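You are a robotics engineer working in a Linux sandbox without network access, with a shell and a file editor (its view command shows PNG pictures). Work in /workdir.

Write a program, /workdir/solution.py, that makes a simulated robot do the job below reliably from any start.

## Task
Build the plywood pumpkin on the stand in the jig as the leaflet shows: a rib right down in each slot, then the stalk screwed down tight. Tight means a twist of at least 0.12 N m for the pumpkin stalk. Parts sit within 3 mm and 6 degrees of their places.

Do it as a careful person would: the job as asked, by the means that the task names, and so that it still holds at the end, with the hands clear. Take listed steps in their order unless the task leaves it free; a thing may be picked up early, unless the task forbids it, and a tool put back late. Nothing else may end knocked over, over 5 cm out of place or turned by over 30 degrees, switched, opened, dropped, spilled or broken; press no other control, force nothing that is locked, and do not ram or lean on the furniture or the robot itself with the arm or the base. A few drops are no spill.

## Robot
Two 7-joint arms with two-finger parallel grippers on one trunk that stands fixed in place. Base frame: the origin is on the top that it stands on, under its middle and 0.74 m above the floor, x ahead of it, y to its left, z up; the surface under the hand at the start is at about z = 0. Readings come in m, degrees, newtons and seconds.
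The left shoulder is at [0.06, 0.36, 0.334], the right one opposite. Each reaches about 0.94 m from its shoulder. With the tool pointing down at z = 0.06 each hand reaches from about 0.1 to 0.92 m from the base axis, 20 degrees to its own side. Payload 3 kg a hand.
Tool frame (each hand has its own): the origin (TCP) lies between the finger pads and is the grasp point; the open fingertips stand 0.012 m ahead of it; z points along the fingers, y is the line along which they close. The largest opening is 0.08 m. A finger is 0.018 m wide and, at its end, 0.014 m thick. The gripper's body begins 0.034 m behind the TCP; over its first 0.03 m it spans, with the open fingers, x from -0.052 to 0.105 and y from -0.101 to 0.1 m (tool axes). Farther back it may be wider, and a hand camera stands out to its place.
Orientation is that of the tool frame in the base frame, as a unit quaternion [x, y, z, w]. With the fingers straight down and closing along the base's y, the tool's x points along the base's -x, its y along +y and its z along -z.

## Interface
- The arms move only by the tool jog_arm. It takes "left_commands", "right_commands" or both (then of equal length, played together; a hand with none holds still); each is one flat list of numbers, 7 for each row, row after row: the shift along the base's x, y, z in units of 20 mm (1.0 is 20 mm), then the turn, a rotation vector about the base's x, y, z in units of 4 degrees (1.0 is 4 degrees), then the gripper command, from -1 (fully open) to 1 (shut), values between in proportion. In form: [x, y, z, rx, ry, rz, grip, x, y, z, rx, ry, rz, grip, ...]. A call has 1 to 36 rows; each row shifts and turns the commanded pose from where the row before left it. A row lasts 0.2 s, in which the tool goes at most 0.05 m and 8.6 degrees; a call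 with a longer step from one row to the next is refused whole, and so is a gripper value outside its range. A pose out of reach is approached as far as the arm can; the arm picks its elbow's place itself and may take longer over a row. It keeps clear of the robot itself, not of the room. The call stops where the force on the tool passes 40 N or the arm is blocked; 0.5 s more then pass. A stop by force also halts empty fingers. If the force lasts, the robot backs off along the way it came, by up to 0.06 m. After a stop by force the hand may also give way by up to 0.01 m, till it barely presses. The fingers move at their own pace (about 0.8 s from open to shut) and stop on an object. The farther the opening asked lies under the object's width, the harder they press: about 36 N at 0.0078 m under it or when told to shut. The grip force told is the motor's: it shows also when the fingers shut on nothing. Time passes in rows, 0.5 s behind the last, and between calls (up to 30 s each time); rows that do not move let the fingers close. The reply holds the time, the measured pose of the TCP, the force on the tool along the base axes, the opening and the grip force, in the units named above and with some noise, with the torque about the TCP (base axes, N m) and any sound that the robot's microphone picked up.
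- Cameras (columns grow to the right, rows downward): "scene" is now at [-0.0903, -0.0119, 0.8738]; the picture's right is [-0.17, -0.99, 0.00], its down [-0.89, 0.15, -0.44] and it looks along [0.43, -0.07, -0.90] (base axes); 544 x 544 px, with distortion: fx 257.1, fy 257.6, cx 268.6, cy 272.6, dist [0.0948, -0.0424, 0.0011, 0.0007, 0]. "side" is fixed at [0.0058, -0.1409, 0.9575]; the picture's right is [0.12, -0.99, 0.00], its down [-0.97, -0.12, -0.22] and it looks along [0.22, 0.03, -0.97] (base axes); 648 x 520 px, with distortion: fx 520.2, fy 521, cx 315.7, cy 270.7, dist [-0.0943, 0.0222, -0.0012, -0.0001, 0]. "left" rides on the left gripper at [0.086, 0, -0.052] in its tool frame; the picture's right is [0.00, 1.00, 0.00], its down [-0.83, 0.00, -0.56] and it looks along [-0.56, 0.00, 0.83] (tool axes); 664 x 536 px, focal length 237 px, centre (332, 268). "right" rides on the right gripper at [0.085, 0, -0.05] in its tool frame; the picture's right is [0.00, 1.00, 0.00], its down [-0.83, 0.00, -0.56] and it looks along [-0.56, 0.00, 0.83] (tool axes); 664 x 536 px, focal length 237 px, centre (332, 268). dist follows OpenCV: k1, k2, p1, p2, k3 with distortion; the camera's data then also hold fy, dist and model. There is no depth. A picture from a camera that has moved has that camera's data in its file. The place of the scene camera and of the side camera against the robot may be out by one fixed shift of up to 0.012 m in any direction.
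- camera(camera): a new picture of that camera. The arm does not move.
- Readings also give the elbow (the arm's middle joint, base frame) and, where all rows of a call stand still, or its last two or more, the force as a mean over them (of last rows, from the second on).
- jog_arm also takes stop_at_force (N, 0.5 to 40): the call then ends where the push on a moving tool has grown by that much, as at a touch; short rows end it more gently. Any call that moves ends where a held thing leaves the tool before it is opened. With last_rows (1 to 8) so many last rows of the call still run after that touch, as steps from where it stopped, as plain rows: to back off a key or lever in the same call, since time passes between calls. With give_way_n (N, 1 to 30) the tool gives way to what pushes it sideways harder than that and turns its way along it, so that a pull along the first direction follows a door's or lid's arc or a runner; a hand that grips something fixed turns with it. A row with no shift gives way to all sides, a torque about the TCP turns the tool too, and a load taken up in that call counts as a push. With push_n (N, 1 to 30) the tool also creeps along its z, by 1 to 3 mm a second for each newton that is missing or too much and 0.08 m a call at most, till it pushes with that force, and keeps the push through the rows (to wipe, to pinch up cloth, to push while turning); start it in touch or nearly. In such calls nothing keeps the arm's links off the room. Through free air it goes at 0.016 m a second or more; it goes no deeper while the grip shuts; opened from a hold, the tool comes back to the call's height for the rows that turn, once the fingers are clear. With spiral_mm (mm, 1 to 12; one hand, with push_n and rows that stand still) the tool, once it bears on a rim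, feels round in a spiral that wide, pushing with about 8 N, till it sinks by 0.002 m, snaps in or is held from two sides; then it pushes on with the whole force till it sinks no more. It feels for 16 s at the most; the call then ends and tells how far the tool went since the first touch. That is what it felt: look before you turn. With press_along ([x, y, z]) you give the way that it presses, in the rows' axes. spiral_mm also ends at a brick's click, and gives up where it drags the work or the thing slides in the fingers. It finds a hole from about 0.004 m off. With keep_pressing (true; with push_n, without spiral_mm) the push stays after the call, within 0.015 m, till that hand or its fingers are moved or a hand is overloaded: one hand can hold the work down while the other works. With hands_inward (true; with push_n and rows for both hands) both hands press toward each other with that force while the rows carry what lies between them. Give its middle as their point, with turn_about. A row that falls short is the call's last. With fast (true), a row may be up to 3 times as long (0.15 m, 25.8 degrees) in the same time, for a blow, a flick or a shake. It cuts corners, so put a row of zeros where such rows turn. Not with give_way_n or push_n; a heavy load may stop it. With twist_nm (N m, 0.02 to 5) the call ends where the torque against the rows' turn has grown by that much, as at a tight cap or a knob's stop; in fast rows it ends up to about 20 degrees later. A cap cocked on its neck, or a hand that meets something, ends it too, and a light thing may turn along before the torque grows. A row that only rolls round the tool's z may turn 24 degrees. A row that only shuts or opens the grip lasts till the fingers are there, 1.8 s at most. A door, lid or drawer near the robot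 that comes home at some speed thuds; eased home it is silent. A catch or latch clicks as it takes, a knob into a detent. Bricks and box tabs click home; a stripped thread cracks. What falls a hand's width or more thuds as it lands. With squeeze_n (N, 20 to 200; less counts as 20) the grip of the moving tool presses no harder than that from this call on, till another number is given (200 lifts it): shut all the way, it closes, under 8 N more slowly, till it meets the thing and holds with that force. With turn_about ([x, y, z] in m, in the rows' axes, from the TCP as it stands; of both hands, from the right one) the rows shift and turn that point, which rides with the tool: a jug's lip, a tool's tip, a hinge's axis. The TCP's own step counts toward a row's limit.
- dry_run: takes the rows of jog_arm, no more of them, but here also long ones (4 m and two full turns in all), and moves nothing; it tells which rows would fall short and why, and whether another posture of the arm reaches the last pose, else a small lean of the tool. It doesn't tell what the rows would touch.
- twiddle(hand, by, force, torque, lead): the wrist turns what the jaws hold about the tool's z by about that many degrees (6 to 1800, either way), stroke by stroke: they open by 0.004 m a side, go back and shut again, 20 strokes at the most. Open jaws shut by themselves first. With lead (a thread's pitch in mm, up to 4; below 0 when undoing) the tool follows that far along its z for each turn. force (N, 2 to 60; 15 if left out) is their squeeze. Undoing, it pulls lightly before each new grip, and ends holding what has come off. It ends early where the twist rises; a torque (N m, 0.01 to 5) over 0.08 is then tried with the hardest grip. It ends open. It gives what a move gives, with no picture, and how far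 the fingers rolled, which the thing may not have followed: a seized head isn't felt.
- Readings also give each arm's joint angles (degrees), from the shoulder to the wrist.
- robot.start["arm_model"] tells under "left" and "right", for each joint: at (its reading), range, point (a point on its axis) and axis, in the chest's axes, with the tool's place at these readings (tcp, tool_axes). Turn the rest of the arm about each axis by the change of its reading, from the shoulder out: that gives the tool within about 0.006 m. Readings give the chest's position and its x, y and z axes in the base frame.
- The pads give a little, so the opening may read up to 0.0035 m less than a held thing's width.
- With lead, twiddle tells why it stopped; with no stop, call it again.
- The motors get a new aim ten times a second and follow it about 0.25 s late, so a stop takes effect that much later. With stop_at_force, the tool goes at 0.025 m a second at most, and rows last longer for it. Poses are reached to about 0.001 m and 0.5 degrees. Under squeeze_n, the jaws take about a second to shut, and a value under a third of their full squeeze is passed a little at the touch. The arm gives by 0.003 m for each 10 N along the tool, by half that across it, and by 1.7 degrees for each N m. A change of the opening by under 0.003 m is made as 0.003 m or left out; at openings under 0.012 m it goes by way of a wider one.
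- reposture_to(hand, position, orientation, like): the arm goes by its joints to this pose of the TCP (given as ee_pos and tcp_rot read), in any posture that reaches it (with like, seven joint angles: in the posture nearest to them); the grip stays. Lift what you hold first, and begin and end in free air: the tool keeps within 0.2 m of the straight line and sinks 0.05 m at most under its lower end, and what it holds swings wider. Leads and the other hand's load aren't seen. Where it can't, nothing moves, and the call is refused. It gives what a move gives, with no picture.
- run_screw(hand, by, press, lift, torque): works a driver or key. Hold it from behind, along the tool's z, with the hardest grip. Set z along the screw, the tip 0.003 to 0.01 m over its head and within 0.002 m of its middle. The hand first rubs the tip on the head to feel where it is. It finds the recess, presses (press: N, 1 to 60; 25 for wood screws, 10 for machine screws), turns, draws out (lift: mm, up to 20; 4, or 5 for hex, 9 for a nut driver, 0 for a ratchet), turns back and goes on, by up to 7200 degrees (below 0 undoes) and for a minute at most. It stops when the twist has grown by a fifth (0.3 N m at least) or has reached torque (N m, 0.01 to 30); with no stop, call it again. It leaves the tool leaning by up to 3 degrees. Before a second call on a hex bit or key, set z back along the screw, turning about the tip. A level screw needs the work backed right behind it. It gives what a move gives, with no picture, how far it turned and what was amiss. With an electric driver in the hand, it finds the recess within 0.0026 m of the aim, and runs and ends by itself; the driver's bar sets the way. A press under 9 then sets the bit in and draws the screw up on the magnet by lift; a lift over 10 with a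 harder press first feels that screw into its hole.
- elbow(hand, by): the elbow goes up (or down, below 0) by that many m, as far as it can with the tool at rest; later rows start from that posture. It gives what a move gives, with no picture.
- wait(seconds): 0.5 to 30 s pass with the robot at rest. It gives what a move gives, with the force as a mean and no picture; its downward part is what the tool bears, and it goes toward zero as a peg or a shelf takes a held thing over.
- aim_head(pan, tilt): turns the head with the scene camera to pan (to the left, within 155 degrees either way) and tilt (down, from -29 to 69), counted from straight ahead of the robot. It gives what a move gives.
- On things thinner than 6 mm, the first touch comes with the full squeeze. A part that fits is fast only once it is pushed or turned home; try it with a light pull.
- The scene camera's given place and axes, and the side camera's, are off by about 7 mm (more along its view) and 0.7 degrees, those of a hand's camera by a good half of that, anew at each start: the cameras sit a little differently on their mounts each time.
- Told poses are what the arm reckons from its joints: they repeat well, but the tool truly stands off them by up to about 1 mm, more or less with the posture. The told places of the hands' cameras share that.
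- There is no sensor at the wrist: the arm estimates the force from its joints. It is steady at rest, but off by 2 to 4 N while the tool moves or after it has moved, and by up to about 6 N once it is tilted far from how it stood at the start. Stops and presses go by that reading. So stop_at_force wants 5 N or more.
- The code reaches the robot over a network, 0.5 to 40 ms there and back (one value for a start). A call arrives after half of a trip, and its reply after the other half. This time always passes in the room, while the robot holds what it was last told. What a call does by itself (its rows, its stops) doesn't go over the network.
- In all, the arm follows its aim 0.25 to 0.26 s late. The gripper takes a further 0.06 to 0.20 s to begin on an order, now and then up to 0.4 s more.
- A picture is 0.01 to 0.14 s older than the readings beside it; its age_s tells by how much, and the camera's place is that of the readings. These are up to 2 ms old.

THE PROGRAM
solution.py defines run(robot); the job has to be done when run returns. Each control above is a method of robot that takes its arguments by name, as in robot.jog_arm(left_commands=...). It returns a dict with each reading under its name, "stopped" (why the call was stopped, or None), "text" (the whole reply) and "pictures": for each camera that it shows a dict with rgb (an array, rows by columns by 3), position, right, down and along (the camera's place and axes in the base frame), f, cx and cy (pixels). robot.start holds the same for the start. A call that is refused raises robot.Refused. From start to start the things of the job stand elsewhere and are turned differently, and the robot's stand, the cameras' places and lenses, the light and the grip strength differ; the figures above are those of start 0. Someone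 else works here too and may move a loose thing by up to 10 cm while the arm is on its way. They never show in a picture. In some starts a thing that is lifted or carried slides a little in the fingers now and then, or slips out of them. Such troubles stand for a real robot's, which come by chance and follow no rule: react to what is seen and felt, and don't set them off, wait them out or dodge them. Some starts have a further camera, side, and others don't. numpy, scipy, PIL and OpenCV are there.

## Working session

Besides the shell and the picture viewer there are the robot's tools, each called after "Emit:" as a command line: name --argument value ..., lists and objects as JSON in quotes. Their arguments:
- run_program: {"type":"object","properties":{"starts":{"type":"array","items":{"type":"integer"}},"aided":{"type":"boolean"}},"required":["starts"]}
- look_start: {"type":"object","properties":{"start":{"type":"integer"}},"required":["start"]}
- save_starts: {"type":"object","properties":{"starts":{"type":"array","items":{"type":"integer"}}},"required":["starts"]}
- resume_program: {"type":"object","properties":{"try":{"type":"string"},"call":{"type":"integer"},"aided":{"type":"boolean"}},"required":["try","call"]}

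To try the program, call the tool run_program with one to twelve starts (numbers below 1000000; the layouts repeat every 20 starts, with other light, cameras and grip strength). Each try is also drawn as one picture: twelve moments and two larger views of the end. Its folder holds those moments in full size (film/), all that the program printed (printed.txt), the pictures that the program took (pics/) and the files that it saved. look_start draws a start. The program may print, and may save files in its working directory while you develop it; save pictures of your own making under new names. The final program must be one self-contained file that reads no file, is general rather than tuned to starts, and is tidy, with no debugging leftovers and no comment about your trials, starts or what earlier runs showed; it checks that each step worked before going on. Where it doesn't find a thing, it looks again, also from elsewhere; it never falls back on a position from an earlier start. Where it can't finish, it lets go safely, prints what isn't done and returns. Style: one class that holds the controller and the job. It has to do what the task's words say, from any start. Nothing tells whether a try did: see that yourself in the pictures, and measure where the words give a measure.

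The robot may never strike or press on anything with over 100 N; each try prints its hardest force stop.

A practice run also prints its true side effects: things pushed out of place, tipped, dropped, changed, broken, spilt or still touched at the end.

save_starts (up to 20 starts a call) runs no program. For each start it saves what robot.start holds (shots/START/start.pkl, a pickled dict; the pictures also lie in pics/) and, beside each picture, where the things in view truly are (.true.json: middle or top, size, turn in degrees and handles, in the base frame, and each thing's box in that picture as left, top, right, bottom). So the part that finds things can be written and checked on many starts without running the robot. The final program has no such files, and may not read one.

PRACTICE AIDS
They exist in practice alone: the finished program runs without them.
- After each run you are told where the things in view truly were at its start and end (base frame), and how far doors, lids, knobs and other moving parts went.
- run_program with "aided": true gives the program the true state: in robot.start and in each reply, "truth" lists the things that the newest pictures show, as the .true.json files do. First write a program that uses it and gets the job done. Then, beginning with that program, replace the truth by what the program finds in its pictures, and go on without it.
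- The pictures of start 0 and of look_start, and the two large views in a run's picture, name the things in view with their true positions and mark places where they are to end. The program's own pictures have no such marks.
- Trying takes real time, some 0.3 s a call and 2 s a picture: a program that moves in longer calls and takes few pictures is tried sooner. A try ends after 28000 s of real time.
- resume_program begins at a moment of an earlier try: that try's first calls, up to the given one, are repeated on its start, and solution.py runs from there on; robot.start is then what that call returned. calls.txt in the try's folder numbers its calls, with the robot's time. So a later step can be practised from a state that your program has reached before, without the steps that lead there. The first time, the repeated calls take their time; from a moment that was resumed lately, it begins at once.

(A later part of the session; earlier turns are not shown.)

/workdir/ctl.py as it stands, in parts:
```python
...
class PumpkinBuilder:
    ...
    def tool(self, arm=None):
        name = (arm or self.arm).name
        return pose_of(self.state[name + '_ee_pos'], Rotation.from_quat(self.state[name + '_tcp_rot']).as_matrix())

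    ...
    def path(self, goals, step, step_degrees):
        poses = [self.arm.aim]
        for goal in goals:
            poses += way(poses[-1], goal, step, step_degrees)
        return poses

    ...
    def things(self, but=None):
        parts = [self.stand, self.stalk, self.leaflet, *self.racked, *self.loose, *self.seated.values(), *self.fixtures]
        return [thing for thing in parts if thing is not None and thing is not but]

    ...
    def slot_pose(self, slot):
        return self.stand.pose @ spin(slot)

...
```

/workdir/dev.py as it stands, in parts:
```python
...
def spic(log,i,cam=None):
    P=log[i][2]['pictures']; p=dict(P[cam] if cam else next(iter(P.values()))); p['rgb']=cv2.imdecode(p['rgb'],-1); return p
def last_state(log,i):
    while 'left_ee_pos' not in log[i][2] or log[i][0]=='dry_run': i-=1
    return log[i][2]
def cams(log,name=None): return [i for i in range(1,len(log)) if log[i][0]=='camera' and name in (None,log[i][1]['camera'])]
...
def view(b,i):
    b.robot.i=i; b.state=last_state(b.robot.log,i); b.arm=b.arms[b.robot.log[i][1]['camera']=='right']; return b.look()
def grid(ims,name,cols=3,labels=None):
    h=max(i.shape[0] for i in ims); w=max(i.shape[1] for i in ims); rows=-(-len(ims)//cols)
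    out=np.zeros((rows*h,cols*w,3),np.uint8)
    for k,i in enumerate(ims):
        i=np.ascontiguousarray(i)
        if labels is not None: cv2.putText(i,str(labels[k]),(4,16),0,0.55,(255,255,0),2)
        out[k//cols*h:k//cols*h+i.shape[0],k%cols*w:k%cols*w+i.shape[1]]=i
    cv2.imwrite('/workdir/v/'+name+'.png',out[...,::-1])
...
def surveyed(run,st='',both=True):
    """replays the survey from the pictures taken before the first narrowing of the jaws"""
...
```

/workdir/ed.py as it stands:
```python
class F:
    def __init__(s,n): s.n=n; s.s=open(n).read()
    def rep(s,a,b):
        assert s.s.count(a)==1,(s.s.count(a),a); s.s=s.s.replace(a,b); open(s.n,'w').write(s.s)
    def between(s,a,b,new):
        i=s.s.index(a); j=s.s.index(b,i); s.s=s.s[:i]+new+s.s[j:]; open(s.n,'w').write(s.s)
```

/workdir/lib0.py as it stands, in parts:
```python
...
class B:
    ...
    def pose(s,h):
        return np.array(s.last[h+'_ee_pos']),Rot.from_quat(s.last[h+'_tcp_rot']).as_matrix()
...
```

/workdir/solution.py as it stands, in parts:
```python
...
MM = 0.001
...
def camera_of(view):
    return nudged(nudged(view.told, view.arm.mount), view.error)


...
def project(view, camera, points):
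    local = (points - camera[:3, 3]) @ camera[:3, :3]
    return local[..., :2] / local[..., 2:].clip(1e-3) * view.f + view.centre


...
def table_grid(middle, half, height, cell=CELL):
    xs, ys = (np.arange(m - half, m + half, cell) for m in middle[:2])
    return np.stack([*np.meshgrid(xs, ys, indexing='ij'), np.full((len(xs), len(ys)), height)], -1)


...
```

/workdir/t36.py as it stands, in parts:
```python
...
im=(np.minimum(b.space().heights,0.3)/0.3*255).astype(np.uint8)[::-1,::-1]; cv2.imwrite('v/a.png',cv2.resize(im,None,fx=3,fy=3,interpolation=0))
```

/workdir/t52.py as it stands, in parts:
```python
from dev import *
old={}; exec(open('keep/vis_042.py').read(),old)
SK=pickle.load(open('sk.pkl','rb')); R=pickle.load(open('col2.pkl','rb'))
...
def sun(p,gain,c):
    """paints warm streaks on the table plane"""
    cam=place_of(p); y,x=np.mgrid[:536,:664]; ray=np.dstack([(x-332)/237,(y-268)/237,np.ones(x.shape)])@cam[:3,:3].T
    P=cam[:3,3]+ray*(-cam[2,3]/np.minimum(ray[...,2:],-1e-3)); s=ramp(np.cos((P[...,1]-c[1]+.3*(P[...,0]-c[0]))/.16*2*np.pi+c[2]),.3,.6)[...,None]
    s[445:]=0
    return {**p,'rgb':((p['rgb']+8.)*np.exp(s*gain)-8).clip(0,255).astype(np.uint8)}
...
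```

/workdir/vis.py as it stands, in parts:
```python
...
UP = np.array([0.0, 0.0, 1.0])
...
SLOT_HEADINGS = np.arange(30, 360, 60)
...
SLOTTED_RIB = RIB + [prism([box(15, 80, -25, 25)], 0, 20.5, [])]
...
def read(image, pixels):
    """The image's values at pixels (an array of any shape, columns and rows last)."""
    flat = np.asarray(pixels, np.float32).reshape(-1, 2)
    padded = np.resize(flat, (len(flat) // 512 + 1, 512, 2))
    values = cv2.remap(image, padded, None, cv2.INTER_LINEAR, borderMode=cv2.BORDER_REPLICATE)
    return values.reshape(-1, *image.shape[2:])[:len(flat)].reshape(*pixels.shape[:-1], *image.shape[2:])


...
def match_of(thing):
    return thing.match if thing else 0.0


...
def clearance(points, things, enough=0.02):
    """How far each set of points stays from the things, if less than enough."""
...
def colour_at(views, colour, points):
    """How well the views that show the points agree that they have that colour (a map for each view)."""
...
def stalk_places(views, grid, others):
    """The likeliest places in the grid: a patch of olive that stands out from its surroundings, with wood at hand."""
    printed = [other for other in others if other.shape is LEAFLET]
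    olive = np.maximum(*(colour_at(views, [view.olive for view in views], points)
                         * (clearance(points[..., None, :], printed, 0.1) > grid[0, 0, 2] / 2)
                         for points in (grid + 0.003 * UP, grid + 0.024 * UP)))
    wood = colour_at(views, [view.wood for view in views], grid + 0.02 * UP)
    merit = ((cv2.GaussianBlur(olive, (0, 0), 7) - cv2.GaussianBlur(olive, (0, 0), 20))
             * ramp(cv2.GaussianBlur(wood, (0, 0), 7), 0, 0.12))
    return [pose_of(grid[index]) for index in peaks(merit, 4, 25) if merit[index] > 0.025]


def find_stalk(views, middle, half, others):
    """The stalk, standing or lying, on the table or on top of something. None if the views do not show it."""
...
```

View /workdir/v/a.png

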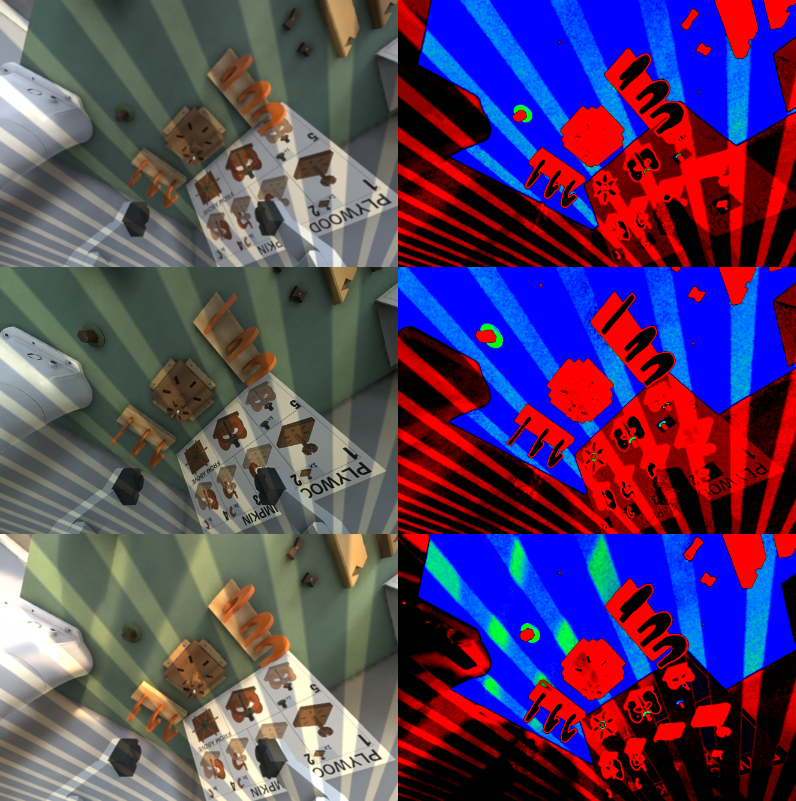

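```bash
cd /workdir; cat > t54.py <<'EOF'
import dev
exec(open('t52.py').read().split('res=[]')[0])
runs=[r for r in sorted(os.listdir('runs')) if r[:3] in('026','030','035','041')][int(sys.argv[1])::2]
real=dev.spic
for run in runs:
    n=int(run.split('start')[1]); out=[]
    for gain,ph in ((0,0),(1,0),(1,3)):
        dev.spic=lambda log,i,cam=None: sun(real(log,i,cam),gain*np.array([.36,.3,.17]),[*SK[n%20][:2],ph])
        try:
            b,L=dev.surveyed(run,both=False)
            out.append(f"st {b.stand.match:.2f} ribs {len(b.racked)} lf {match_of(b.leaflet):.2f} sk {match_of(b.stalk):.2f} {b.stalk and round(np.linalg.norm(b.stalk.pose[:3,3]-SK[n%20])*1000)}")
        except Exception as e: out.append('ERR '+repr(e)[:40])
    print(n,' | '.join(out),flush=True)
EOF
export OMP_NUM_THREADS=1 OPENBLAS_NUM_THREADS=1; (timeout 560 python t54.py 0 > o0.txt 2>&1 &  timeout 560 python t54.py 1 > o1.txt 2>&1; wait); cat o0.txt o1.txt
```

```text
    survey 10 [ 2.8 -2.3 -6. ] [-0.3 -0.7 -0.1] [ 364.8 -134.9    0. ] [-0.  0.  0.] [0.91, 0.95, 0.95, 0.94, 0.95, 0.94, 0.95] [ 169.3 -247.6   -0.3] [  0.1  -0.  -21.9] ('[493.8 -89.5   0.7] [-0.1 -0.   5.3]', 0.89) [0.64, 0.49]
    survey 10 [ 2.8 -2.3 -6. ] [-0.3 -0.7 -0.1] [ 364.8 -134.9    0. ] [-0.  0.  0.] [0.91, 0.94, 0.94, 0.93, 0.95, 0.94, 0.95] [ 169.3 -247.7   -0.3] [  0.1  -0.  -22. ] ('[493.8 -89.6   0.7] [-0.1 -0.   5.3]', 0.89) [0.65, 0.49]
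    survey 10 [ 2.8 -2.3 -6. ] [-0.3 -0.7 -0.1] [ 364.8 -134.9    0. ] [-0.  0.  0.] [0.91, 0.94, 0.95, 0.94, 0.95, 0.94, 0.95] [ 169.3 -247.6   -0.3] [  0.1  -0.  -21.9] ('[493.8 -89.6   0.7] [-0.1 -0.   5.3]', 0.9) [0.64, 0.49]
60 st 0.91 ribs 6 lf 0.89 sk 0.91 1 | st 0.91 ribs 6 lf 0.89 sk 0.89 1 | st 0.91 ribs 6 lf 0.90 sk 0.91 1
    survey 10 [ 4.1 -4.2  2.7] [-0.2  0.   0.1] [ 365.2 -135.     0. ] [-0.  -0.   0.1] [0.88, 0.92, 0.89, 0.91, 0.92, 0.92, 0.94] [ 184.9 -217.2   -0.5] [ 0.  -0.  -4.2] ('[ 474.9 -176.1    0.5] [-0.1 -0.1  0.5]', 0.82) [0.64, 0.49]
    survey 10 [ 4.2 -4.2  2.8] [-0.2  0.   0.1] [ 365.2 -135.     0. ] [-0.   0.   0.1] [0.87, 0.91, 0.89, 0.9, 0.91, 0.91, 0.92] [ 184.8 -217.1   -0.6] [ 0. -0. -9.] ('[ 474.9 -176.1    0.5] [-0.1 -0.1  0.5]', 0.82) [0.64, 0.49]
    survey 10 [ 4.2 -4.2  2.7] [-0.2  0.   0.1] [ 365.2 -135.     0. ] [-0.   0.   0.1] [0.87, 0.91, 0.89, 0.9, 0.91, 0.91, 0.92] [ 184.9 -217.2   -0.5] [ 0.1 -0.  -4.2] ('[ 474.9 -176.     0.6] [-0.1 -0.1  0.5]', 0.81) [0.65, 0.49]
64 st 0.88 ribs 6 lf 0.82 sk 0.86 1 | st 0.87 ribs 6 lf 0.82 sk 0.85 1 | st 0.87 ribs 6 lf 0.81 sk 0.86 1
    survey 10 [0.9 1.3 3.7] [ 0.1  0.1 -0.1] [ 364.8 -135.1    0. ] [-0.  0.  0.] [0.85, 0.93, 0.9, 0.9, 0.9, 0.9, 0.94] [ 172.3 -221.4   -0.4] [-0.  -0.1 14.2] ('[472.4 -99.1   0.7] [-0.1  0.   2.5]', 0.83) [0.65, 0.49]
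    survey 10 [0.8 1.3 3.7] [ 0.1  0.1 -0.1] [ 364.8 -135.1    0. ] [-0.   0.   0.1] [0.85, 0.92, 0.89, 0.89, 0.9, 0.9, 0.94] [ 172.3 -221.4   -0.3] [-0.  -0.1 10.3] ('[472.4 -99.1   0.7] [-0.1  0.   2.6]', 0.82) [0.64, 0.49]
    survey 10 [0.9 1.3 3.7] [ 0.1  0.1 -0.1] [ 364.8 -135.1    0. ] [-0.  0.  0.] [0.84, 0.92, 0.88, 0.9, 0.9, 0.91, 0.93] [ 172.3 -221.4   -0.4] [-0.  -0.1 14.2] ('[472.4 -99.1   0.7] [-0.1  0.   2.5]', 0.82) [0.65, 0.49]
69 st 0.85 ribs 6 lf 0.83 sk 0.85 1 | st 0.85 ribs 6 lf 0.82 sk 0.83 1 | st 0.84 ribs 6 lf 0.82 sk 0.85 1
    survey 10 [-0.8 -0.1 -3.1] [-0.5  0.3 -0.4] [ 364.2 -135.     0. ] [-0.  0. -0.] [0.9, 0.95, 0.94, 0.93, 0.95, 0.95, 0.96] [ 179.6 -258.8   -0.4] [  0.1  -0.1 -11.7] ('[ 474.9 -103.9    1.2] [-0.   0.1 -4.3]', 0.91) [0.62, 0.49]
    survey 10 [-0.8 -0.1 -3. ] [-0.5  0.3 -0.4] [ 364.2 -135.     0. ] [-0.  0. -0.] [0.9, 0.94, 0.94, 0.93, 0.95, 0.94, 0.96] [ 179.6 -258.8   -0.3] [  0.1  -0.1 -13.7] ('[ 474.9 -103.8    1.2] [-0.   0.1 -4.3]', 0.91) [0.62, 0.49]
    survey 10 [-0.8 -0.1 -3. ] [-0.5  0.3 -0.4] [ 364.2 -135.     0. ] [-0.   0.  -0.1] [0.89, 0.94, 0.94, 0.93, 0.95, 0.95, 0.97] [ 179.6 -258.7   -0.3] [  0.1  -0.1 -11.5] ('[ 474.9 -103.9    1.2] [-0.   0.1 -4.3]', 0.91) [0.62, 0.49]
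78 st 0.90 ribs 6 lf 0.91 sk 0.90 1 | st 0.90 ribs 6 lf 0.91 sk 0.88 1 | st 0.89 ribs 6 lf 0.91 sk 0.90 1
    survey 10 [-6.   1.2  3.3] [0.  0.5 0. ] [ 314.6 -135.     0. ] [-0.  0.  0.] [0.93, 0.98, 0.95, 0.95, 0.96, 0.96, 0.96] [ 162.8 -212.1   -0.1] [ 0.  -0.1 -9.7] ('[ 429.9 -136.7    0.6] [-0.1 -0.1 -2.9]', 0.95) [0.63, 0.49]
    survey 10 [-6.   1.2  3.3] [0.  0.5 0. ] [ 314.6 -135.     0. ] [-0.  0.  0.] [0.92, 0.97, 0.94, 0.95, 0.96, 0.96, 0.96] [ 162.8 -212.2   -0.1] [ 0.  -0.1 -9.4] ('[ 429.9 -136.7    0.6] [-0.1 -0.1 -2.9]', 0.95) [0.62, 0.49]
    survey 10 [-6.   1.3  3.4] [0.  0.5 0. ] [ 314.6 -135.     0. ] [-0.  0.  0.] [0.92, 0.98, 0.95, 0.95, 0.96, 0.96, 0.96] [ 162.8 -212.1   -0.1] [ 0.  -0.1 -9.8] ('[ 429.9 -136.7    0.6] [-0.1 -0.1 -2.9]', 0.95) [0.63, 0.49]
73 st 0.93 ribs 6 lf 0.95 sk 0.91 0 | st 0.92 ribs 6 lf 0.95 sk 0.90 0 | st 0.92 ribs 6 lf 0.95 sk 0.91 0
    survey 10 [ 3.2 -2.7  7.1] [ 0.1  0.4 -0. ] [ 314.2 -134.7    0. ] [0. 0. 0.] [0.88, 0.96, 0.94, 0.92, 0.93, 0.94, 0.96] [  66.4 -178.9   -0.2] [  0.   -0.  -22.1] ('[ 445.2 -133.     0.6] [0.  0.  4.3]', 0.9) [0.65, 0.49]
    survey 10 [ 3.2 -2.7  7.1] [ 0.1  0.4 -0. ] [ 314.2 -134.7    0. ] [0. 0. 0.] [0.88, 0.93, 0.95, 0.92, 0.94, 0.95, 0.93] [  66.3 -178.9   -0.2] [  0.  -0. -22.] ('[ 445.2 -133.     0.7] [0.  0.  4.3]', 0.91) [0.64, 0.49]
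    survey 10 [ 3.2 -2.7  7.1] [ 0.1  0.4 -0. ] [ 314.2 -134.7    0. ] [0. 0. 0.] [0.88, 0.95, 0.92, 0.92, 0.93, 0.95, 0.95] [  66.3 -178.9   -0.2] [  0.1  -0.1 -22.1] ('[ 445.2 -133.     0.7] [0.  0.  4.3]', 0.9) [0.65, 0.49]
88 st 0.88 ribs 6 lf 0.90 sk 0.89 1 | st 0.88 ribs 6 lf 0.91 sk 0.91 1 | st 0.88 ribs 6 lf 0.90 sk 0.89 1
    survey 10 [2.7 2.7 3.4] [-0.2 -0.1  0.3] [ 365.  -134.9    0. ] [ 0.  -0.   0.1] [0.91, 0.96, 0.95, 0.94, 0.96, 0.96, 0.97] [ 169.7 -247.6   -0.4] [  0.1  -0.  -22.1] ('[494.  -89.6   0.8] [-0.  -0.1  5.4]', 0.94) [0.64, 0.49]
    survey 10 [2.7 2.7 3.4] [-0.2 -0.1  0.3] [ 365.  -134.9    0. ] [ 0.  -0.   0.1] [0.91, 0.97, 0.95, 0.94, 0.95, 0.96, 0.97] [ 169.8 -247.6   -0.4] [  0.2  -0.  -22.6] ('[494.  -89.6   0.8] [-0.  -0.1  5.4]', 0.94) [0.63, 0.49]
    survey 10 [2.7 2.7 3.4] [-0.2 -0.1  0.3] [ 365.  -134.9    0. ] [ 0.  -0.   0.1] [0.91, 0.96, 0.95, 0.94, 0.96, 0.96, 0.97] [ 169.7 -247.5   -0.4] [  0.2  -0.  -22.2] ('[494.  -89.7   0.8] [-0.  -0.1  5.4]', 0.94) [0.64, 0.49]
100 st 0.91 ribs 6 lf 0.94 sk 0.91 1 | st 0.91 ribs 6 lf 0.94 sk 0.90 1 | st 0.91 ribs 6 lf 0.94 sk 0.91 1
    survey 10 [-1.4 -0.1 -0.3] [-0.2 -0.   0.2] [ 365.4 -135.2    0. ] [-0.  -0.   0.1] [0.91, 0.96, 0.95, 0.95, 0.95, 0.96, 0.97] [ 176.2 -257.4   -0.5] [  0.   -0.1 -24.1] ('[ 493.  -217.7    1. ] [ 0.  -0.1  3.7]', 0.94) [0.63, 0.49]
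    survey 10 [-1.4 -0.1 -0.3] [-0.2 -0.   0.2] [ 365.4 -135.2    0. ] [-0.  -0.   0.1] [0.91, 0.96, 0.94, 0.94, 0.95, 0.97, 0.95] [ 176.2 -257.4   -0.5] [  0.1  -0.1 -24.1] ('[ 493.  -217.7    1. ] [ 0.  -0.1  3.7]', 0.94) [0.63, 0.49]
    survey 10 [-1.4 -0.1 -0.3] [-0.2 -0.   0.2] [ 365.4 -135.2    0. ] [-0.  -0.   0.1] [0.91, 0.96, 0.95, 0.94, 0.95, 0.96, 0.97] [ 176.2 -257.3   -0.5] [  0.1  -0.1 -24.1] ('[ 492.9 -217.7    1. ] [ 0.  -0.1  3.7]', 0.94) [0.63, 0.49]
102 st 0.91 ribs 6 lf 0.94 sk 0.90 1 | st 0.91 ribs 6 lf 0.94 sk 0.89 1 | st 0.91 ribs 6 lf 0.94 sk 0.90 1
    survey 10 [ 1.8  3.4 -5.3] [-0.1  0.3  0.2] [ 364.9 -134.6    0. ] [0.  0.  0.1] [0.89, 0.93, 0.94, 0.92, 0.92, 0.93, 0.94] [ 184.5 -216.2   -0.4] [-0.   0.  -3.5] ('[ 474.4 -176.1    1.1] [-0.   0.2  0.4]', 0.89) [0.61, 0.49]
    survey 10 [ 1.8  3.4 -5.3] [-0.1  0.3  0.2] [ 364.9 -134.6    0. ] [0. 0. 0.] [0.89, 0.93, 0.91, 0.93, 0.92, 0.93, 0.94] [ 184.5 -216.3   -0.4] [  0.   -0.  -10.9] ('[ 474.4 -176.1    1.1] [-0.   0.2  0.4]', 0.89) [0.61, 0.49]
    survey 10 [ 1.8  3.4 -5.3] [-0.1  0.3  0.2] [ 364.9 -134.6    0. ] [0.  0.  0.1] [0.88, 0.92, 0.92, 0.92, 0.92, 0.93, 0.94] [ 184.5 -216.2   -0.4] [ 0.   0.  -3.5] ('[ 474.4 -176.1    1.1] [0.  0.2 0.4]', 0.89) [0.61, 0.49]
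104 st 0.89 ribs 6 lf 0.89 sk 0.86 1 | st 0.89 ribs 6 lf 0.89 sk 0.85 1 | st 0.88 ribs 6 lf 0.89 sk 0.86 1
    survey 10 [ 0.6 -0.7  0.2] [-0.3  0.3  0. ] [ 364.8 -135.     0. ] [-0.   0.   0.2] [0.9, 0.95, 0.94, 0.93, 0.93, 0.95, 0.95] [ 169.7 -119.2   -0.3] [ -0.   -0.1 -23. ] ('[508.6 -30.2   0.3] [-0.1 -0.2 -1.4]', 0.89) [0.61, 0.49]
    survey 10 [ 0.6 -0.7  0.3] [-0.3  0.3  0. ] [ 364.8 -135.     0. ] [-0.   0.   0.2] [0.9, 0.95, 0.94, 0.93, 0.94, 0.93, 0.94] [ 169.7 -119.2   -0.3] [  0.  -0. -23.] ('[508.6 -30.    0.3] [-0.1 -0.2 -1.4]', 0.9) [0.61, 0.49]
    survey 10 [ 0.6 -0.7  0.3] [-0.3  0.3  0. ] [ 364.8 -135.     0. ] [-0.   0.   0.2] [0.9, 0.95, 0.94, 0.93, 0.92, 0.95, 0.94] [ 169.8 -119.2   -0.3] [ -0.   -0.1 -23. ] ('[508.5 -30.2   0.3] [-0.1 -0.2 -1.4]', 0.89) [0.62, 0.49]
106 st 0.90 ribs 6 lf 0.89 sk 0.90 1 | st 0.90 ribs 6 lf 0.90 sk 0.90 1 | st 0.90 ribs 6 lf 0.89 sk 0.91 1
    survey 10 [ 1.  -0.7 -4. ] [-0.  -0.2  0.3] [ 314.9 -134.6    0. ] [0.  0.  0.1] [0.89, 0.95, 0.94, 0.95, 0.95, 0.95, 0.94] [  67.1 -179.2   -0.3] [  0.1  -0.  -21.2] ('[ 446.1 -132.6    0.9] [-0.1  0.   4.4]', 0.91) [0.63, 0.49]
    survey 10 [ 1.  -0.7 -4. ] [-0.  -0.2  0.3] [ 314.9 -134.6    0. ] [0.  0.  0.1] [0.88, 0.94, 0.94, 0.94, 0.94, 0.94, 0.93] [  67.  -179.1   -0.3] [-0.  -0.1 31.6] ('[ 446.  -132.6    0.9] [-0.1  0.   4.4]', 0.92) [0.62, 0.49]
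    survey 10 [ 1.  -0.7 -4. ] [-0.  -0.2  0.3] [ 314.9 -134.6    0. ] [0.  0.  0.1] [0.88, 0.94, 0.94, 0.94, 0.95, 0.95, 0.94] [  67.1 -179.2   -0.3] [  0.1  -0.  -21.2] ('[ 446.  -132.6    0.9] [-0.1  0.   4.4]', 0.91) [0.63, 0.49]
108 st 0.89 ribs 6 lf 0.91 sk 0.90 0 | st 0.88 ribs 6 lf 0.92 sk 0.90 0 | st 0.88 ribs 6 lf 0.91 sk 0.90 0
    survey 10 [-1.9  4.8  0.2] [-0.1  0.1 -0.3] [ 365.5 -134.7    0. ] [ 0.  -0.   0.1] [0.91, 0.97, 0.95, 0.93, 0.95, 0.95, 0.96] [ 239.6 -207.1   -0.7] [  0.1  -0.1 -21.9] ('[ 503.1 -200.3    0.6] [ 0.  -0.2 -6.6]', 0.93) [0.64, 0.49]
    survey 10 [-1.9  4.8  0.3] [-0.1  0.1 -0.3] [ 365.5 -134.7    0. ] [ 0.  -0.   0.1] [0.9, 0.96, 0.94, 0.92, 0.95, 0.95, 0.96] [ 239.6 -207.2   -0.6] [  0.   -0.1 -21.9] ('[ 503.1 -200.3    0.6] [ 0.  -0.2 -6.6]', 0.93) [0.64, 0.49]
    survey 10 [-1.9  4.8  0.2] [-0.1  0.1 -0.3] [ 365.5 -134.7    0. ] [ 0.  -0.   0.1] [0.9, 0.94, 0.96, 0.93, 0.94, 0.94, 0.95] [ 239.6 -207.1   -0.6] [  0.1  -0.1 -21.8] ('[ 503.1 -200.3    0.6] [ 0.  -0.2 -6.6]', 0.92) [0.64, 0.49]
110 st 0.91 ribs 6 lf 0.93 sk 0.89 1 | st 0.90 ribs 6 lf 0.93 sk 0.87 1 | st 0.90 ribs 6 lf 0.92 sk 0.89 1
    survey 10 [ 0.2  0.3 -2.9] [-0.3  0.   0. ] [ 365.3 -135.1    0. ] [ 0.  -0.  -0.1] [0.91, 0.94, 0.95, 0.94, 0.95, 0.95, 0.97] [ 181.6 -116.8   -0.4] [  0.1  -0.1 -20.3] ('[497.7 -35.8   1.1] [ 0.1 -0.1  3. ]', 0.9) [0.63, 0.49]
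    survey 10 [ 0.2  0.3 -2.9] [-0.3  0.   0. ] [ 365.3 -135.     0. ] [ 0.  -0.  -0.1] [0.91, 0.94, 0.95, 0.93, 0.95, 0.95, 0.97] [ 181.6 -116.8   -0.4] [  0.1  -0.1 -20.3] ('[497.7 -35.8   1. ] [ 0.1 -0.1  3. ]', 0.9) [0.63, 0.49]
    survey 10 [ 0.2  0.3 -2.9] [-0.3  0.   0. ] [ 365.3 -135.1    0. ] [ 0.  -0.  -0.1] [0.9, 0.94, 0.94, 0.94, 0.95, 0.95, 0.96] [ 181.6 -116.8   -0.4] [  0.1  -0.1 -20.3] ('[497.7 -35.8   1.1] [ 0.1 -0.1  3. ]', 0.9) [0.63, 0.49]
112 st 0.91 ribs 6 lf 0.90 sk 0.89 1 | st 0.91 ribs 6 lf 0.90 sk 0.89 1 | st 0.90 ribs 6 lf 0.90 sk 0.89 1
    survey 10 [-0.2  2.2  0.8] [ 0.3 -0.3 -0.4] [ 365.3 -134.6    0. ] [ 0.  -0.  -0.1] [0.94, 0.96, 0.96, 0.96, 0.96, 0.96, 0.97] [ 187.2 -117.    -0.3] [ 0.  -0.2 12.4] ('[ 518.5 -134.3    0.8] [ 0.  -0.2 -0.1]', 0.96) [0.66, 0.49]
    survey 10 [-0.2  2.2  0.8] [ 0.3 -0.3 -0.4] [ 365.3 -134.5    0. ] [ 0.1 -0.  -0.1] [0.93, 0.96, 0.96, 0.96, 0.96, 0.96, 0.97] [ 187.3 -117.    -0.3] [ 0.  -0.2 11.6] ('[ 518.5 -134.3    0.7] [ 0.  -0.2 -0.1]', 0.96) [0.66, 0.49]
    survey 10 [-0.2  2.2  0.8] [ 0.3 -0.3 -0.4] [ 365.3 -134.6    0. ] [ 0.  -0.  -0.1] [0.94, 0.95, 0.95, 0.95, 0.96, 0.96, 0.97] [ 187.3 -117.    -0.3] [ 0.  -0.2 12.4] ('[ 518.5 -134.3    0.8] [ 0.  -0.2 -0.1]', 0.96) [0.66, 0.49]
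61 st 0.94 ribs 6 lf 0.96 sk 0.91 1 | st 0.93 ribs 6 lf 0.96 sk 0.90 1 | st 0.94 ribs 6 lf 0.96 sk 0.92 1
    survey 10 [ 2.3 -0.2 -3.1] [0.5 0.3 0.2] [ 314.3 -135.5    0. ] [-0.  0.  0.] [0.93, 0.97, 0.96, 0.97, 0.95, 0.95, 0.96] [  66.6 -179.8   -0.1] [ -0.   -0.1 -22.5] ('[ 445.6 -133.9    0.8] [-0.1 -0.   4.3]', 0.93) [0.64, 0.49]
    survey 10 [ 2.3 -0.2 -3.1] [0.5 0.3 0.2] [ 314.3 -135.5    0. ] [-0.  0. -0.] [0.93, 0.96, 0.96, 0.96, 0.95, 0.95, 0.96] [  66.6 -179.7   -0.2] [ -0.   -0.1 -22.3] ('[ 445.6 -133.9    0.8] [-0.1 -0.   4.3]', 0.93) [0.64, 0.49]
    survey 10 [ 2.3 -0.2 -3.1] [0.5 0.3 0.2] [ 314.3 -135.5    0. ] [-0.  0.  0.] [0.92, 0.97, 0.96, 0.97, 0.95, 0.95, 0.96] [  66.6 -179.8   -0.1] [ -0.   -0.1 -22.5] ('[ 445.6 -133.9    0.8] [-0.1 -0.   4.3]', 0.93) [0.64, 0.49]
68 st 0.93 ribs 6 lf 0.93 sk 0.91 1 | st 0.93 ribs 6 lf 0.93 sk 0.92 1 | st 0.92 ribs 6 lf 0.93 sk 0.92 1
    survey 10 [-4.4 -2.8 -9.1] [-0.1  0.3 -0.3] [ 365.2 -134.2    0. ] [ 0. -0.  0.] [0.88, 0.93, 0.94, 0.93, 0.93, 0.94, 0.92] [ 229.6 -310.5   -0.7] [ 0.  -0.1  2.9] ('[ 487.  -135.4    1.1] [-0.   0.1 -7.3]', 0.86) [0.63, 0.49]
    survey 10 [-4.4 -2.8 -9.1] [-0.1  0.3 -0.3] [ 365.2 -134.2    0. ] [ 0. -0.  0.] [0.87, 0.94, 0.93, 0.93, 0.92, 0.93, 0.92] [ 229.6 -310.5   -0.6] [ 0.  -0.1  2.9] ('[ 487.  -135.4    1.1] [-0.   0.2 -7.3]', 0.85) [0.63, 0.49]
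    survey 10 [-4.4 -2.8 -9.1] [-0.1  0.3 -0.3] [ 365.2 -134.2    0. ] [ 0. -0.  0.] [0.88, 0.93, 0.94, 0.92, 0.93, 0.94, 0.91] [ 229.6 -310.4   -0.6] [ 0.1 -0.1  2.9] ('[ 487.  -135.5    1.1] [-0.   0.1 -7.3]', 0.86) [0.63, 0.49]
74 st 0.88 ribs 6 lf 0.86 sk 0.88 1 | st 0.87 ribs 6 lf 0.85 sk 0.86 1 | st 0.88 ribs 6 lf 0.86 sk 0.88 1
    survey 10 [ 3.   2.3 -1.5] [-0.1 -0.  -0.2] [ 364.1 -185.1    0. ] [0.  0.1 0.1] [0.92, 0.97, 0.94, 0.94, 0.96, 0.97, 0.96] [ 135.5 -257.9    0. ] [  0.   -0.  -19.2] ('[ 488.6 -260.2    0.8] [-0.   0.1  8.6]', 0.94) [0.57, 0.52]
    survey 10 [ 3.   2.3 -1.5] [-0.1 -0.  -0.2] [ 364.1 -185.1    0. ] [0.  0.1 0.1] [0.92, 0.97, 0.94, 0.94, 0.97, 0.96, 0.96] [ 135.5 -258.     0.1] [  0.   -0.  -19.2] ('[ 488.6 -260.2    0.8] [-0.   0.1  8.6]', 0.94) [0.56, 0.52]
    survey 10 [ 3.   2.3 -1.5] [-0.1 -0.  -0.2] [ 364.1 -185.1    0. ] [0.  0.1 0.1] [0.92, 0.96, 0.94, 0.94, 0.96, 0.96, 0.96] [ 135.5 -257.9    0. ] [  0.   -0.  -19.2] ('[ 488.6 -260.2    0.8] [-0.   0.1  8.5]', 0.95) [0.57, 0.52]
79 st 0.92 ribs 6 lf 0.94 sk 0.93 1 | st 0.92 ribs 6 lf 0.94 sk 0.91 1 | st 0.92 ribs 6 lf 0.95 sk 0.92 1
    survey 10 [ 3.1 -6.1 -7.2] [-0.4  0.4 -0.3] [ 364.5 -134.7    0. ] [0. 0. 0.] [0.92, 0.94, 0.94, 0.94, 0.94, 0.93, 0.95] [ 169.1 -247.3   -0.3] [  0.1  -0.1 -22.1] ('[493.5 -89.7   0.7] [-0.1 -0.1  5.3]', 0.9) [0.62, 0.49]
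    survey 10 [ 3.1 -6.1 -7.2] [-0.4  0.4 -0.3] [ 364.5 -134.7   -0. ] [0. 0. 0.] [0.92, 0.94, 0.94, 0.93, 0.94, 0.93, 0.95] [ 169.1 -247.3   -0.3] [  0.1  -0.  -22.2] ('[493.5 -89.7   0.7] [-0.1 -0.1  5.3]', 0.9) [0.61, 0.49]
    survey 10 [ 3.  -6.1 -7.2] [-0.4  0.4 -0.3] [ 364.5 -134.7    0. ] [0. 0. 0.] [0.91, 0.93, 0.94, 0.93, 0.94, 0.93, 0.95] [ 169.1 -247.3   -0.3] [  0.1  -0.1 -22.2] ('[493.5 -89.7   0.7] [-0.1 -0.1  5.3]', 0.9) [0.62, 0.49]
80 st 0.92 ribs 6 lf 0.90 sk 0.91 1 | st 0.92 ribs 6 lf 0.90 sk 0.89 1 | st 0.91 ribs 6 lf 0.90 sk 0.91 1
    survey 10 [-0.6  0.  -3.9] [-0.4  0.3 -0.2] [ 365.7 -184.5    0. ] [ 0. -0.  0.] [0.89, 0.96, 0.93, 0.93, 0.93, 0.95, 0.94] [ 137.  -257.3   -0.8] [  0.1  -0.  -20.3] ('[ 490.2 -259.5    1.2] [-0.   0.1  8.6]', 0.92) [0.55, 0.52]
    survey 10 [-0.6  0.1 -3.9] [-0.4  0.3 -0.2] [ 365.7 -184.5    0. ] [ 0. -0.  0.] [0.89, 0.95, 0.92, 0.93, 0.93, 0.94, 0.94] [ 137.  -257.4   -0.7] [  0.1  -0.  -20.3] ('[ 490.2 -259.5    1.2] [0.  0.1 8.6]', 0.92) [0.55, 0.52]
    survey 10 [-0.6  0.1 -3.9] [-0.4  0.3 -0.2] [ 365.7 -184.5    0. ] [ 0. -0.  0.] [0.88, 0.95, 0.93, 0.92, 0.93, 0.95, 0.94] [ 137.  -257.3   -0.8] [  0.1  -0.  -20.3] ('[ 490.2 -259.5    1.2] [-0.   0.1  8.6]', 0.92) [0.56, 0.52]
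99 st 0.89 ribs 6 lf 0.92 sk 0.92 1 | st 0.89 ribs 6 lf 0.92 sk 0.90 1 | st 0.88 ribs 6 lf 0.92 sk 0.91 1
    survey 10 [  0.9   3.4 -10.8] [ 0.   0.5 -0.1] [ 365.1 -135.3    0. ] [-0.  0.  0.] [0.92, 0.96, 0.94, 0.94, 0.95, 0.95, 0.96] [ 186.9 -118.2   -0.3] [-0.1 -0.1 11.5] ('[ 518.2 -134.9    0.4] [-0.1 -0.1  0.1]', 0.95) [0.61, 0.49]
    survey 10 [  0.9   3.3 -10.8] [ 0.   0.5 -0.1] [ 365.1 -135.3    0. ] [-0.  0.  0.] [0.91, 0.95, 0.94, 0.94, 0.95, 0.95, 0.95] [ 186.9 -118.2   -0.3] [-0.  -0.1 11.3] ('[ 518.2 -134.9    0.4] [-0.1 -0.1  0.1]', 0.95) [0.6, 0.49]
    survey 10 [  0.9   3.4 -10.8] [ 0.   0.5 -0.1] [ 365.1 -135.3    0. ] [-0.  0.  0.] [0.91, 0.95, 0.94, 0.94, 0.94, 0.95, 0.96] [ 186.9 -118.2   -0.3] [-0.1 -0.1 11.5] ('[ 518.2 -134.9    0.4] [-0.1 -0.1  0.1]', 0.95) [0.61, 0.49]
101 st 0.92 ribs 6 lf 0.95 sk 0.91 0 | st 0.91 ribs 6 lf 0.95 sk 0.90 0 | st 0.91 ribs 6 lf 0.95 sk 0.91 0
    survey 10 [-1.5 -2.8  3.4] [-0.2 -0.4 -0.3] [ 365. -135.    0.] [ 0.  -0.   0.1] [0.93, 0.94, 0.94, 0.93, 0.94, 0.94, 0.95] [ 126.1 -124.1   -0.4] [-0.1 -0.1  7.6] ('[ 493.5 -123.9    1. ] [-0.1 -0.   5.3]', 0.91) [0.66, 0.49]
    survey 10 [-1.5 -2.8  3.5] [-0.2 -0.4 -0.3] [ 365. -135.    0.] [ 0.  -0.   0.1] [0.92, 0.93, 0.94, 0.92, 0.93, 0.94, 0.93] [ 126.1 -124.1   -0.4] [-0.1 -0.   7.4] ('[ 493.5 -123.9    1. ] [-0.1 -0.   5.3]', 0.91) [0.66, 0.49]
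    survey 10 [-1.5 -2.8  3.4] [-0.2 -0.4 -0.3] [ 365. -135.    0.] [ 0.  -0.   0.1] [0.92, 0.94, 0.93, 0.92, 0.94, 0.95, 0.94] None ('[ 493.5 -123.8    1. ] [-0.1 -0.   5.3]', 0.91) [0.66, 0.49]
103 st 0.93 ribs 6 lf 0.91 sk 0.93 1 | st 0.92 ribs 6 lf 0.91 sk 0.91 1 | st 0.92 ribs 6 lf 0.91 sk 0.00 None
    survey 10 [-0.8  1.8  6.1] [-0.6 -0.1  0.1] [ 365.  -134.8    0. ] [ 0. -0. -0.] [0.93, 0.97, 0.94, 0.94, 0.96, 0.96, 0.97] [ 190.5 -217.5   -0.5] [-0.  -0.1 14.9] ('[488.7 -59.9   1. ] [ 0.  -0.1  7.3]', 0.94) [0.64, 0.49]
    survey 10 [-0.8  1.8  6.2] [-0.6 -0.1  0.1] [ 365.  -134.8    0. ] [ 0. -0. -0.] [0.93, 0.97, 0.94, 0.93, 0.95, 0.96, 0.96] [ 190.5 -217.5   -0.5] [-0.  -0.1 10.3] ('[488.7 -59.9   1. ] [ 0.  -0.1  7.3]', 0.94) [0.64, 0.49]
    survey 10 [-0.8  1.8  6.2] [-0.6 -0.1  0.1] [ 365.  -134.8    0. ] [ 0. -0. -0.] [0.93, 0.97, 0.94, 0.93, 0.95, 0.96, 0.97] [ 190.5 -217.5   -0.5] [-0.  -0.1 15. ] ('[488.7 -59.9   1. ] [ 0.  -0.1  7.3]', 0.93) [0.64, 0.49]
105 st 0.93 ribs 6 lf 0.94 sk 0.91 1 | st 0.93 ribs 6 lf 0.94 sk 0.90 1 | st 0.93 ribs 6 lf 0.93 sk 0.90 1
    survey 10 [0.9 0.6 2.1] [-0.3  0.3  0. ] [ 365.  -133.7    0. ] [0.  0.  0.1] [0.88, 0.95, 0.91, 0.93, 0.93, 0.91, 0.91] [ 169.3 -172.9   -0.5] [  0.1  -0.  -32.4] ('[ 491.3 -111.4    0.5] [ 0.  -0.2 -5.1]', 0.86) [0.63, 0.49]
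    survey 10 [0.9 0.6 2.2] [-0.3  0.3  0. ] [ 365.  -133.7    0. ] [0.  0.  0.1] [0.87, 0.95, 0.91, 0.92, 0.92, 0.91, 0.9] [ 169.3 -172.9   -0.4] [  0.1  -0.  -32.8] ('[ 491.3 -111.5    0.5] [ 0.  -0.2 -5.1]', 0.86) [0.63, 0.49]
    survey 10 [0.9 0.6 2.2] [-0.3  0.3  0. ] [ 365.  -133.7    0. ] [0.  0.  0.1] [0.87, 0.95, 0.92, 0.91, 0.92, 0.9, 0.91] [ 169.3 -172.9   -0.5] [  0.1  -0.  -32.3] ('[ 491.3 -111.4    0.5] [ 0.  -0.2 -5.1]', 0.86) [0.63, 0.49]
107 st 0.88 ribs 6 lf 0.86 sk 0.88 1 | st 0.87 ribs 6 lf 0.86 sk 0.86 1 | st 0.87 ribs 6 lf 0.86 sk 0.88 1
    survey 10 [-1.1 -0.6 -9.8] [-0.1  0.1 -0.3] [ 365.  -135.7    0. ] [-0.  -0.  -0.1] [0.89, 0.94, 0.93, 0.93, 0.94, 0.93, 0.93] [ 172.7 -221.5   -0.6] [-0.1 -0.1 15.3] ('[ 472.9 -100.2    1.4] [-0.1 -0.   2.4]', 0.88) [0.62, 0.49]
    survey 10 [-1.1 -0.5 -9.7] [-0.1  0.1 -0.3] [ 365.  -135.7    0. ] [-0.  -0.  -0.1] [0.89, 0.93, 0.93, 0.93, 0.94, 0.93, 0.92] [ 172.7 -221.6   -0.6] [-0.1 -0.  15. ] ('[ 472.9 -100.2    1.4] [-0.1 -0.   2.4]', 0.88) [0.62, 0.49]
    survey 10 [-1.1 -0.6 -9.7] [-0.1  0.1 -0.3] [ 365.  -135.7    0. ] [-0.  -0.  -0.1] [0.88, 0.93, 0.93, 0.92, 0.94, 0.93, 0.93] [ 172.7 -221.5   -0.6] [-0.1 -0.1 15.2] ('[ 472.9 -100.2    1.4] [-0.1 -0.   2.4]', 0.88) [0.63, 0.49]
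109 st 0.89 ribs 6 lf 0.88 sk 0.88 1 | st 0.89 ribs 6 lf 0.88 sk 0.86 1 | st 0.88 ribs 6 lf 0.88 sk 0.89 1
```

```bash
cd /workdir; python - <<'EOF'
from ed import F
v=F('vis.py')
v.rep('''    wood = colour_at(views, [view.wood for view in views], grid + 0.02 * UP)
''','''    pegs = grid + 0.02 * UP
    wood = colour_at(views, [view.wood for view in views], pegs) * (clearance(pegs[..., None, :], others) > 0.006)
''')
EOF
cat > t55.py <<'EOF'
import dev
exec(open('t52.py').read().split('res=[]')[0])
dev.note=lambda *a:None
runs=[r for r in sorted(os.listdir('runs')) if int(r[:3])>=23 and os.path.exists(f'runs/{r}/trace.txt') and 'LOST stalk' in open(f'runs/{r}/trace.txt').read() and 'survey' in open(f'runs/{r}/trace.txt').read()]
runs=runs[int(sys.argv[1])::2]
for run in runs:
    tr=open(f'runs/{run}/trace.txt').read().split('\n'); b,L=dev.surveyed(run)
    b.racked=[]; b.stalk=None; b.seated={int(s):Record(shape=SLOTTED_RIB,pose=b.slot_pose(s)) for s in SLOT_HEADINGS}
    k=[i for i,l in enumerate(tr) if 'LOST stalk' in l][:3]
    for i in k:
        idx=[int(l.split()[0]) for l in tr[i:] if l.endswith(' cam')][:3]
        if len(idx)<3: continue
        V=[view(b,j) for j in idx]; mid=np.mean([v.tool[:3,3] for v in V],0); t0=time.time()
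        new=find_stalk(V,mid,.35,b.things()); t1=time.time()
        Vo=[]
        for j,v in zip(idx,V):
            arm=Record(white=old['white_of'](spic(L,cams(L,v.arm.name)[0])),mount=v.arm.mount); Vo.append(old['make_view'](spic(L,j),arm,v.told,v.tool,last_state(L,j)[v.arm.name+'_gripper_width']))
        old['LEAFLET']=dev.LEAFLET; o=old['find_stalk'](Vo,mid,.35,b.things())
        f=lambda s: s and f"{s.match:.2f} {(s.pose[:3,3]*1000).round().astype(int)}"
        print(run,idx[0],'old',f(o),'new',f(new),f'{t1-t0:.0f}s',flush=True)
EOF
sed -i 's/^from dev import \*/from dev import */' t55.py; sed -i "s/new=find_stalk(/new=dev.find_stalk(/" t55.py
export OMP_NUM_THREADS=1 OPENBLAS_NUM_THREADS=1; (timeout 560 python t55.py 0 > o0.txt 2>&1 &  timeout 560 python t55.py 1 > o1.txt 2>&1; wait); cat o0.txt o1.txt | cut -c1-150 | tail -50
```

```text
023_start63 469 old 0.87 [ 246 -120    0] new 0.87 [ 246 -120    0] 1s
025_start65 1017 old 0.84 [ 225 -331   24] new 0.84 [ 225 -331   24] 1s
026_start68 374 old 0.75 [  70 -179    0] new 0.75 [  70 -179    0] 1s
026_start68 488 old None new 0.59 [  69 -183    0] 9s
027_start3 537 old 0.82 [ 364 -135  124] new 0.81 [ 364 -135  124] 9s
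027_start67 498 old 0.83 [ 365 -135  124] new 0.83 [ 365 -135  124] 9s
031_start10 510 old 0.81 [ 287 -196   14] new None 14s
031_start5 501 old None new None 15s
031_start7 443 old 0.90 [ 233 -157    0] new 0.91 [ 233 -157    0] 1s
032_start10 541 old 0.85 [ 264 -190    5] new 0.85 [ 264 -190    5] 2s
032_start10 639 old None new None 9s
032_start12 525 old 0.84 [ 371 -133  126] new 0.83 [ 371 -133  126] 11s
032_start12 552 old 0.83 [ 385 -139  124] new 0.84 [ 385 -139  124] 11s
032_start8 745 old 0.93 [371  18  22] new 0.93 [371  18  22] 2s
034_start0 464 old 0.86 [ 326 -194   22] new 0.84 [ 327 -194   22] 4s
034_start15 437 old 0.81 [ 194 -147   24] new 0.80 [ 194 -147   24] 9s
034_start17 463 old 0.73 [ 300 -227    6] new 0.62 [ 298 -227   10] 16s
041_start112 275 old 0.85 [251 -96  24] new 0.85 [251 -96  24] 2s
041_start112 413 old 0.89 [212 129   0] new 0.89 [212 129   0] 1s
025_start62 524 old 0.84 [251 -26  -1] new 0.84 [251 -26  -1] 1s
025_start66 758 old 0.89 [212 -98  -1] new 0.89 [212 -98  -1] 1s
027_start19 588 old 0.88 [ 368 -193  125] new 0.88 [ 368 -193  125] 9s
027_start65 684 old 0.89 [ 262 -155    5] new 0.57 [ 262 -154    0] 20s
027_start8 576 old 0.80 [252 -46  24] new 0.80 [252 -46  24] 1s
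031_start2 604 old 0.83 [ 223 -144   24] new 0.83 [ 223 -144   24] 2s
031_start6 575 old 0.86 [ 244 -129   23] new 0.86 [ 244 -129   22] 2s
031_start8 858 old 0.86 [416   1  23] new 0.87 [415   1  23] 2s
032_start11 574 old 0.85 [ 106 -109    0] new 0.85 [ 106 -109    0] 1s
032_start13 462 old 0.87 [  74 -198   24] new 0.87 [  74 -198   24] 2s
032_start13 553 old 0.90 [186  -1   0] new 0.90 [186  -1   0] 1s
032_start9 446 old 0.80 [ 237 -157   24] new 0.81 [ 237 -157   24] 2s
034_start14 690 old 0.84 [ 328 -215   13] new 0.84 [ 328 -215   13] 2s
034_start16 498 old 0.82 [ 232 -267   24] new 0.82 [ 232 -267   24] 2s
034_start18 580 old 0.76 [ 256 -227   24] new 0.74 [ 256 -227   24] 2s
```

```bash
cd /workdir; cat > t56.py <<'EOF'
import dev
exec(open('t52.py').read().split('res=[]')[0])
dev.note=lambda *a:None
C=[]
for run,first,true in (('031_start10',510,[287,-196,14]),('034_start17',463,[300,-227,6]),('027_start65',684,[262,-155,5])):
    b,L=dev.surveyed(run); b.racked=[]; b.stalk=None; b.seated={int(s):Record(shape=SLOTTED_RIB,pose=b.slot_pose(s)) for s in SLOT_HEADINGS}
    idx=[j for j in cams(L) if j>=first][:3]; V=[view(b,j) for j in idx]; mid=np.mean([v.tool[:3,3] for v in V],0)
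    print(run,[ (p[:3,3]*1000).round().astype(int)[:2].tolist() for p in dev.stalk_places(V,table_grid(mid,.35,0),b.things())],true)
    for j,v in zip(idx,V):
        arm=Record(white=old['white_of'](spic(L,cams(L,v.arm.name)[0])),mount=v.arm.mount); o=old['make_view'](spic(L,j),arm,v.told,v.tool,.05)
        x,y=project(v,camera_of(v),np.array(true)*MM+[0,0,.015]).astype(int); cut=lambda im: cv2.resize(np.ascontiguousarray(im[max(0,y-35):y+35,max(0,x-35):x+35]),(140,140))
        C+=[cut((v.rgb*1.8).clip(0,255).astype(np.uint8))]+[cut((np.dstack([w.wood,w.olive,w.table])*255).astype(np.uint8)) for w in (o,v)]
grid(C,'a',9)
EOF
python t56.py
```

```text
031_start10 [[294, -203], [658, 3]] [287, -196, 14]
034_start17 [[308, -239]] [300, -227, 6]
027_start65 [[253, -170], [59, -30], [251, -120], [-47, -60]] [262, -155, 5]
```

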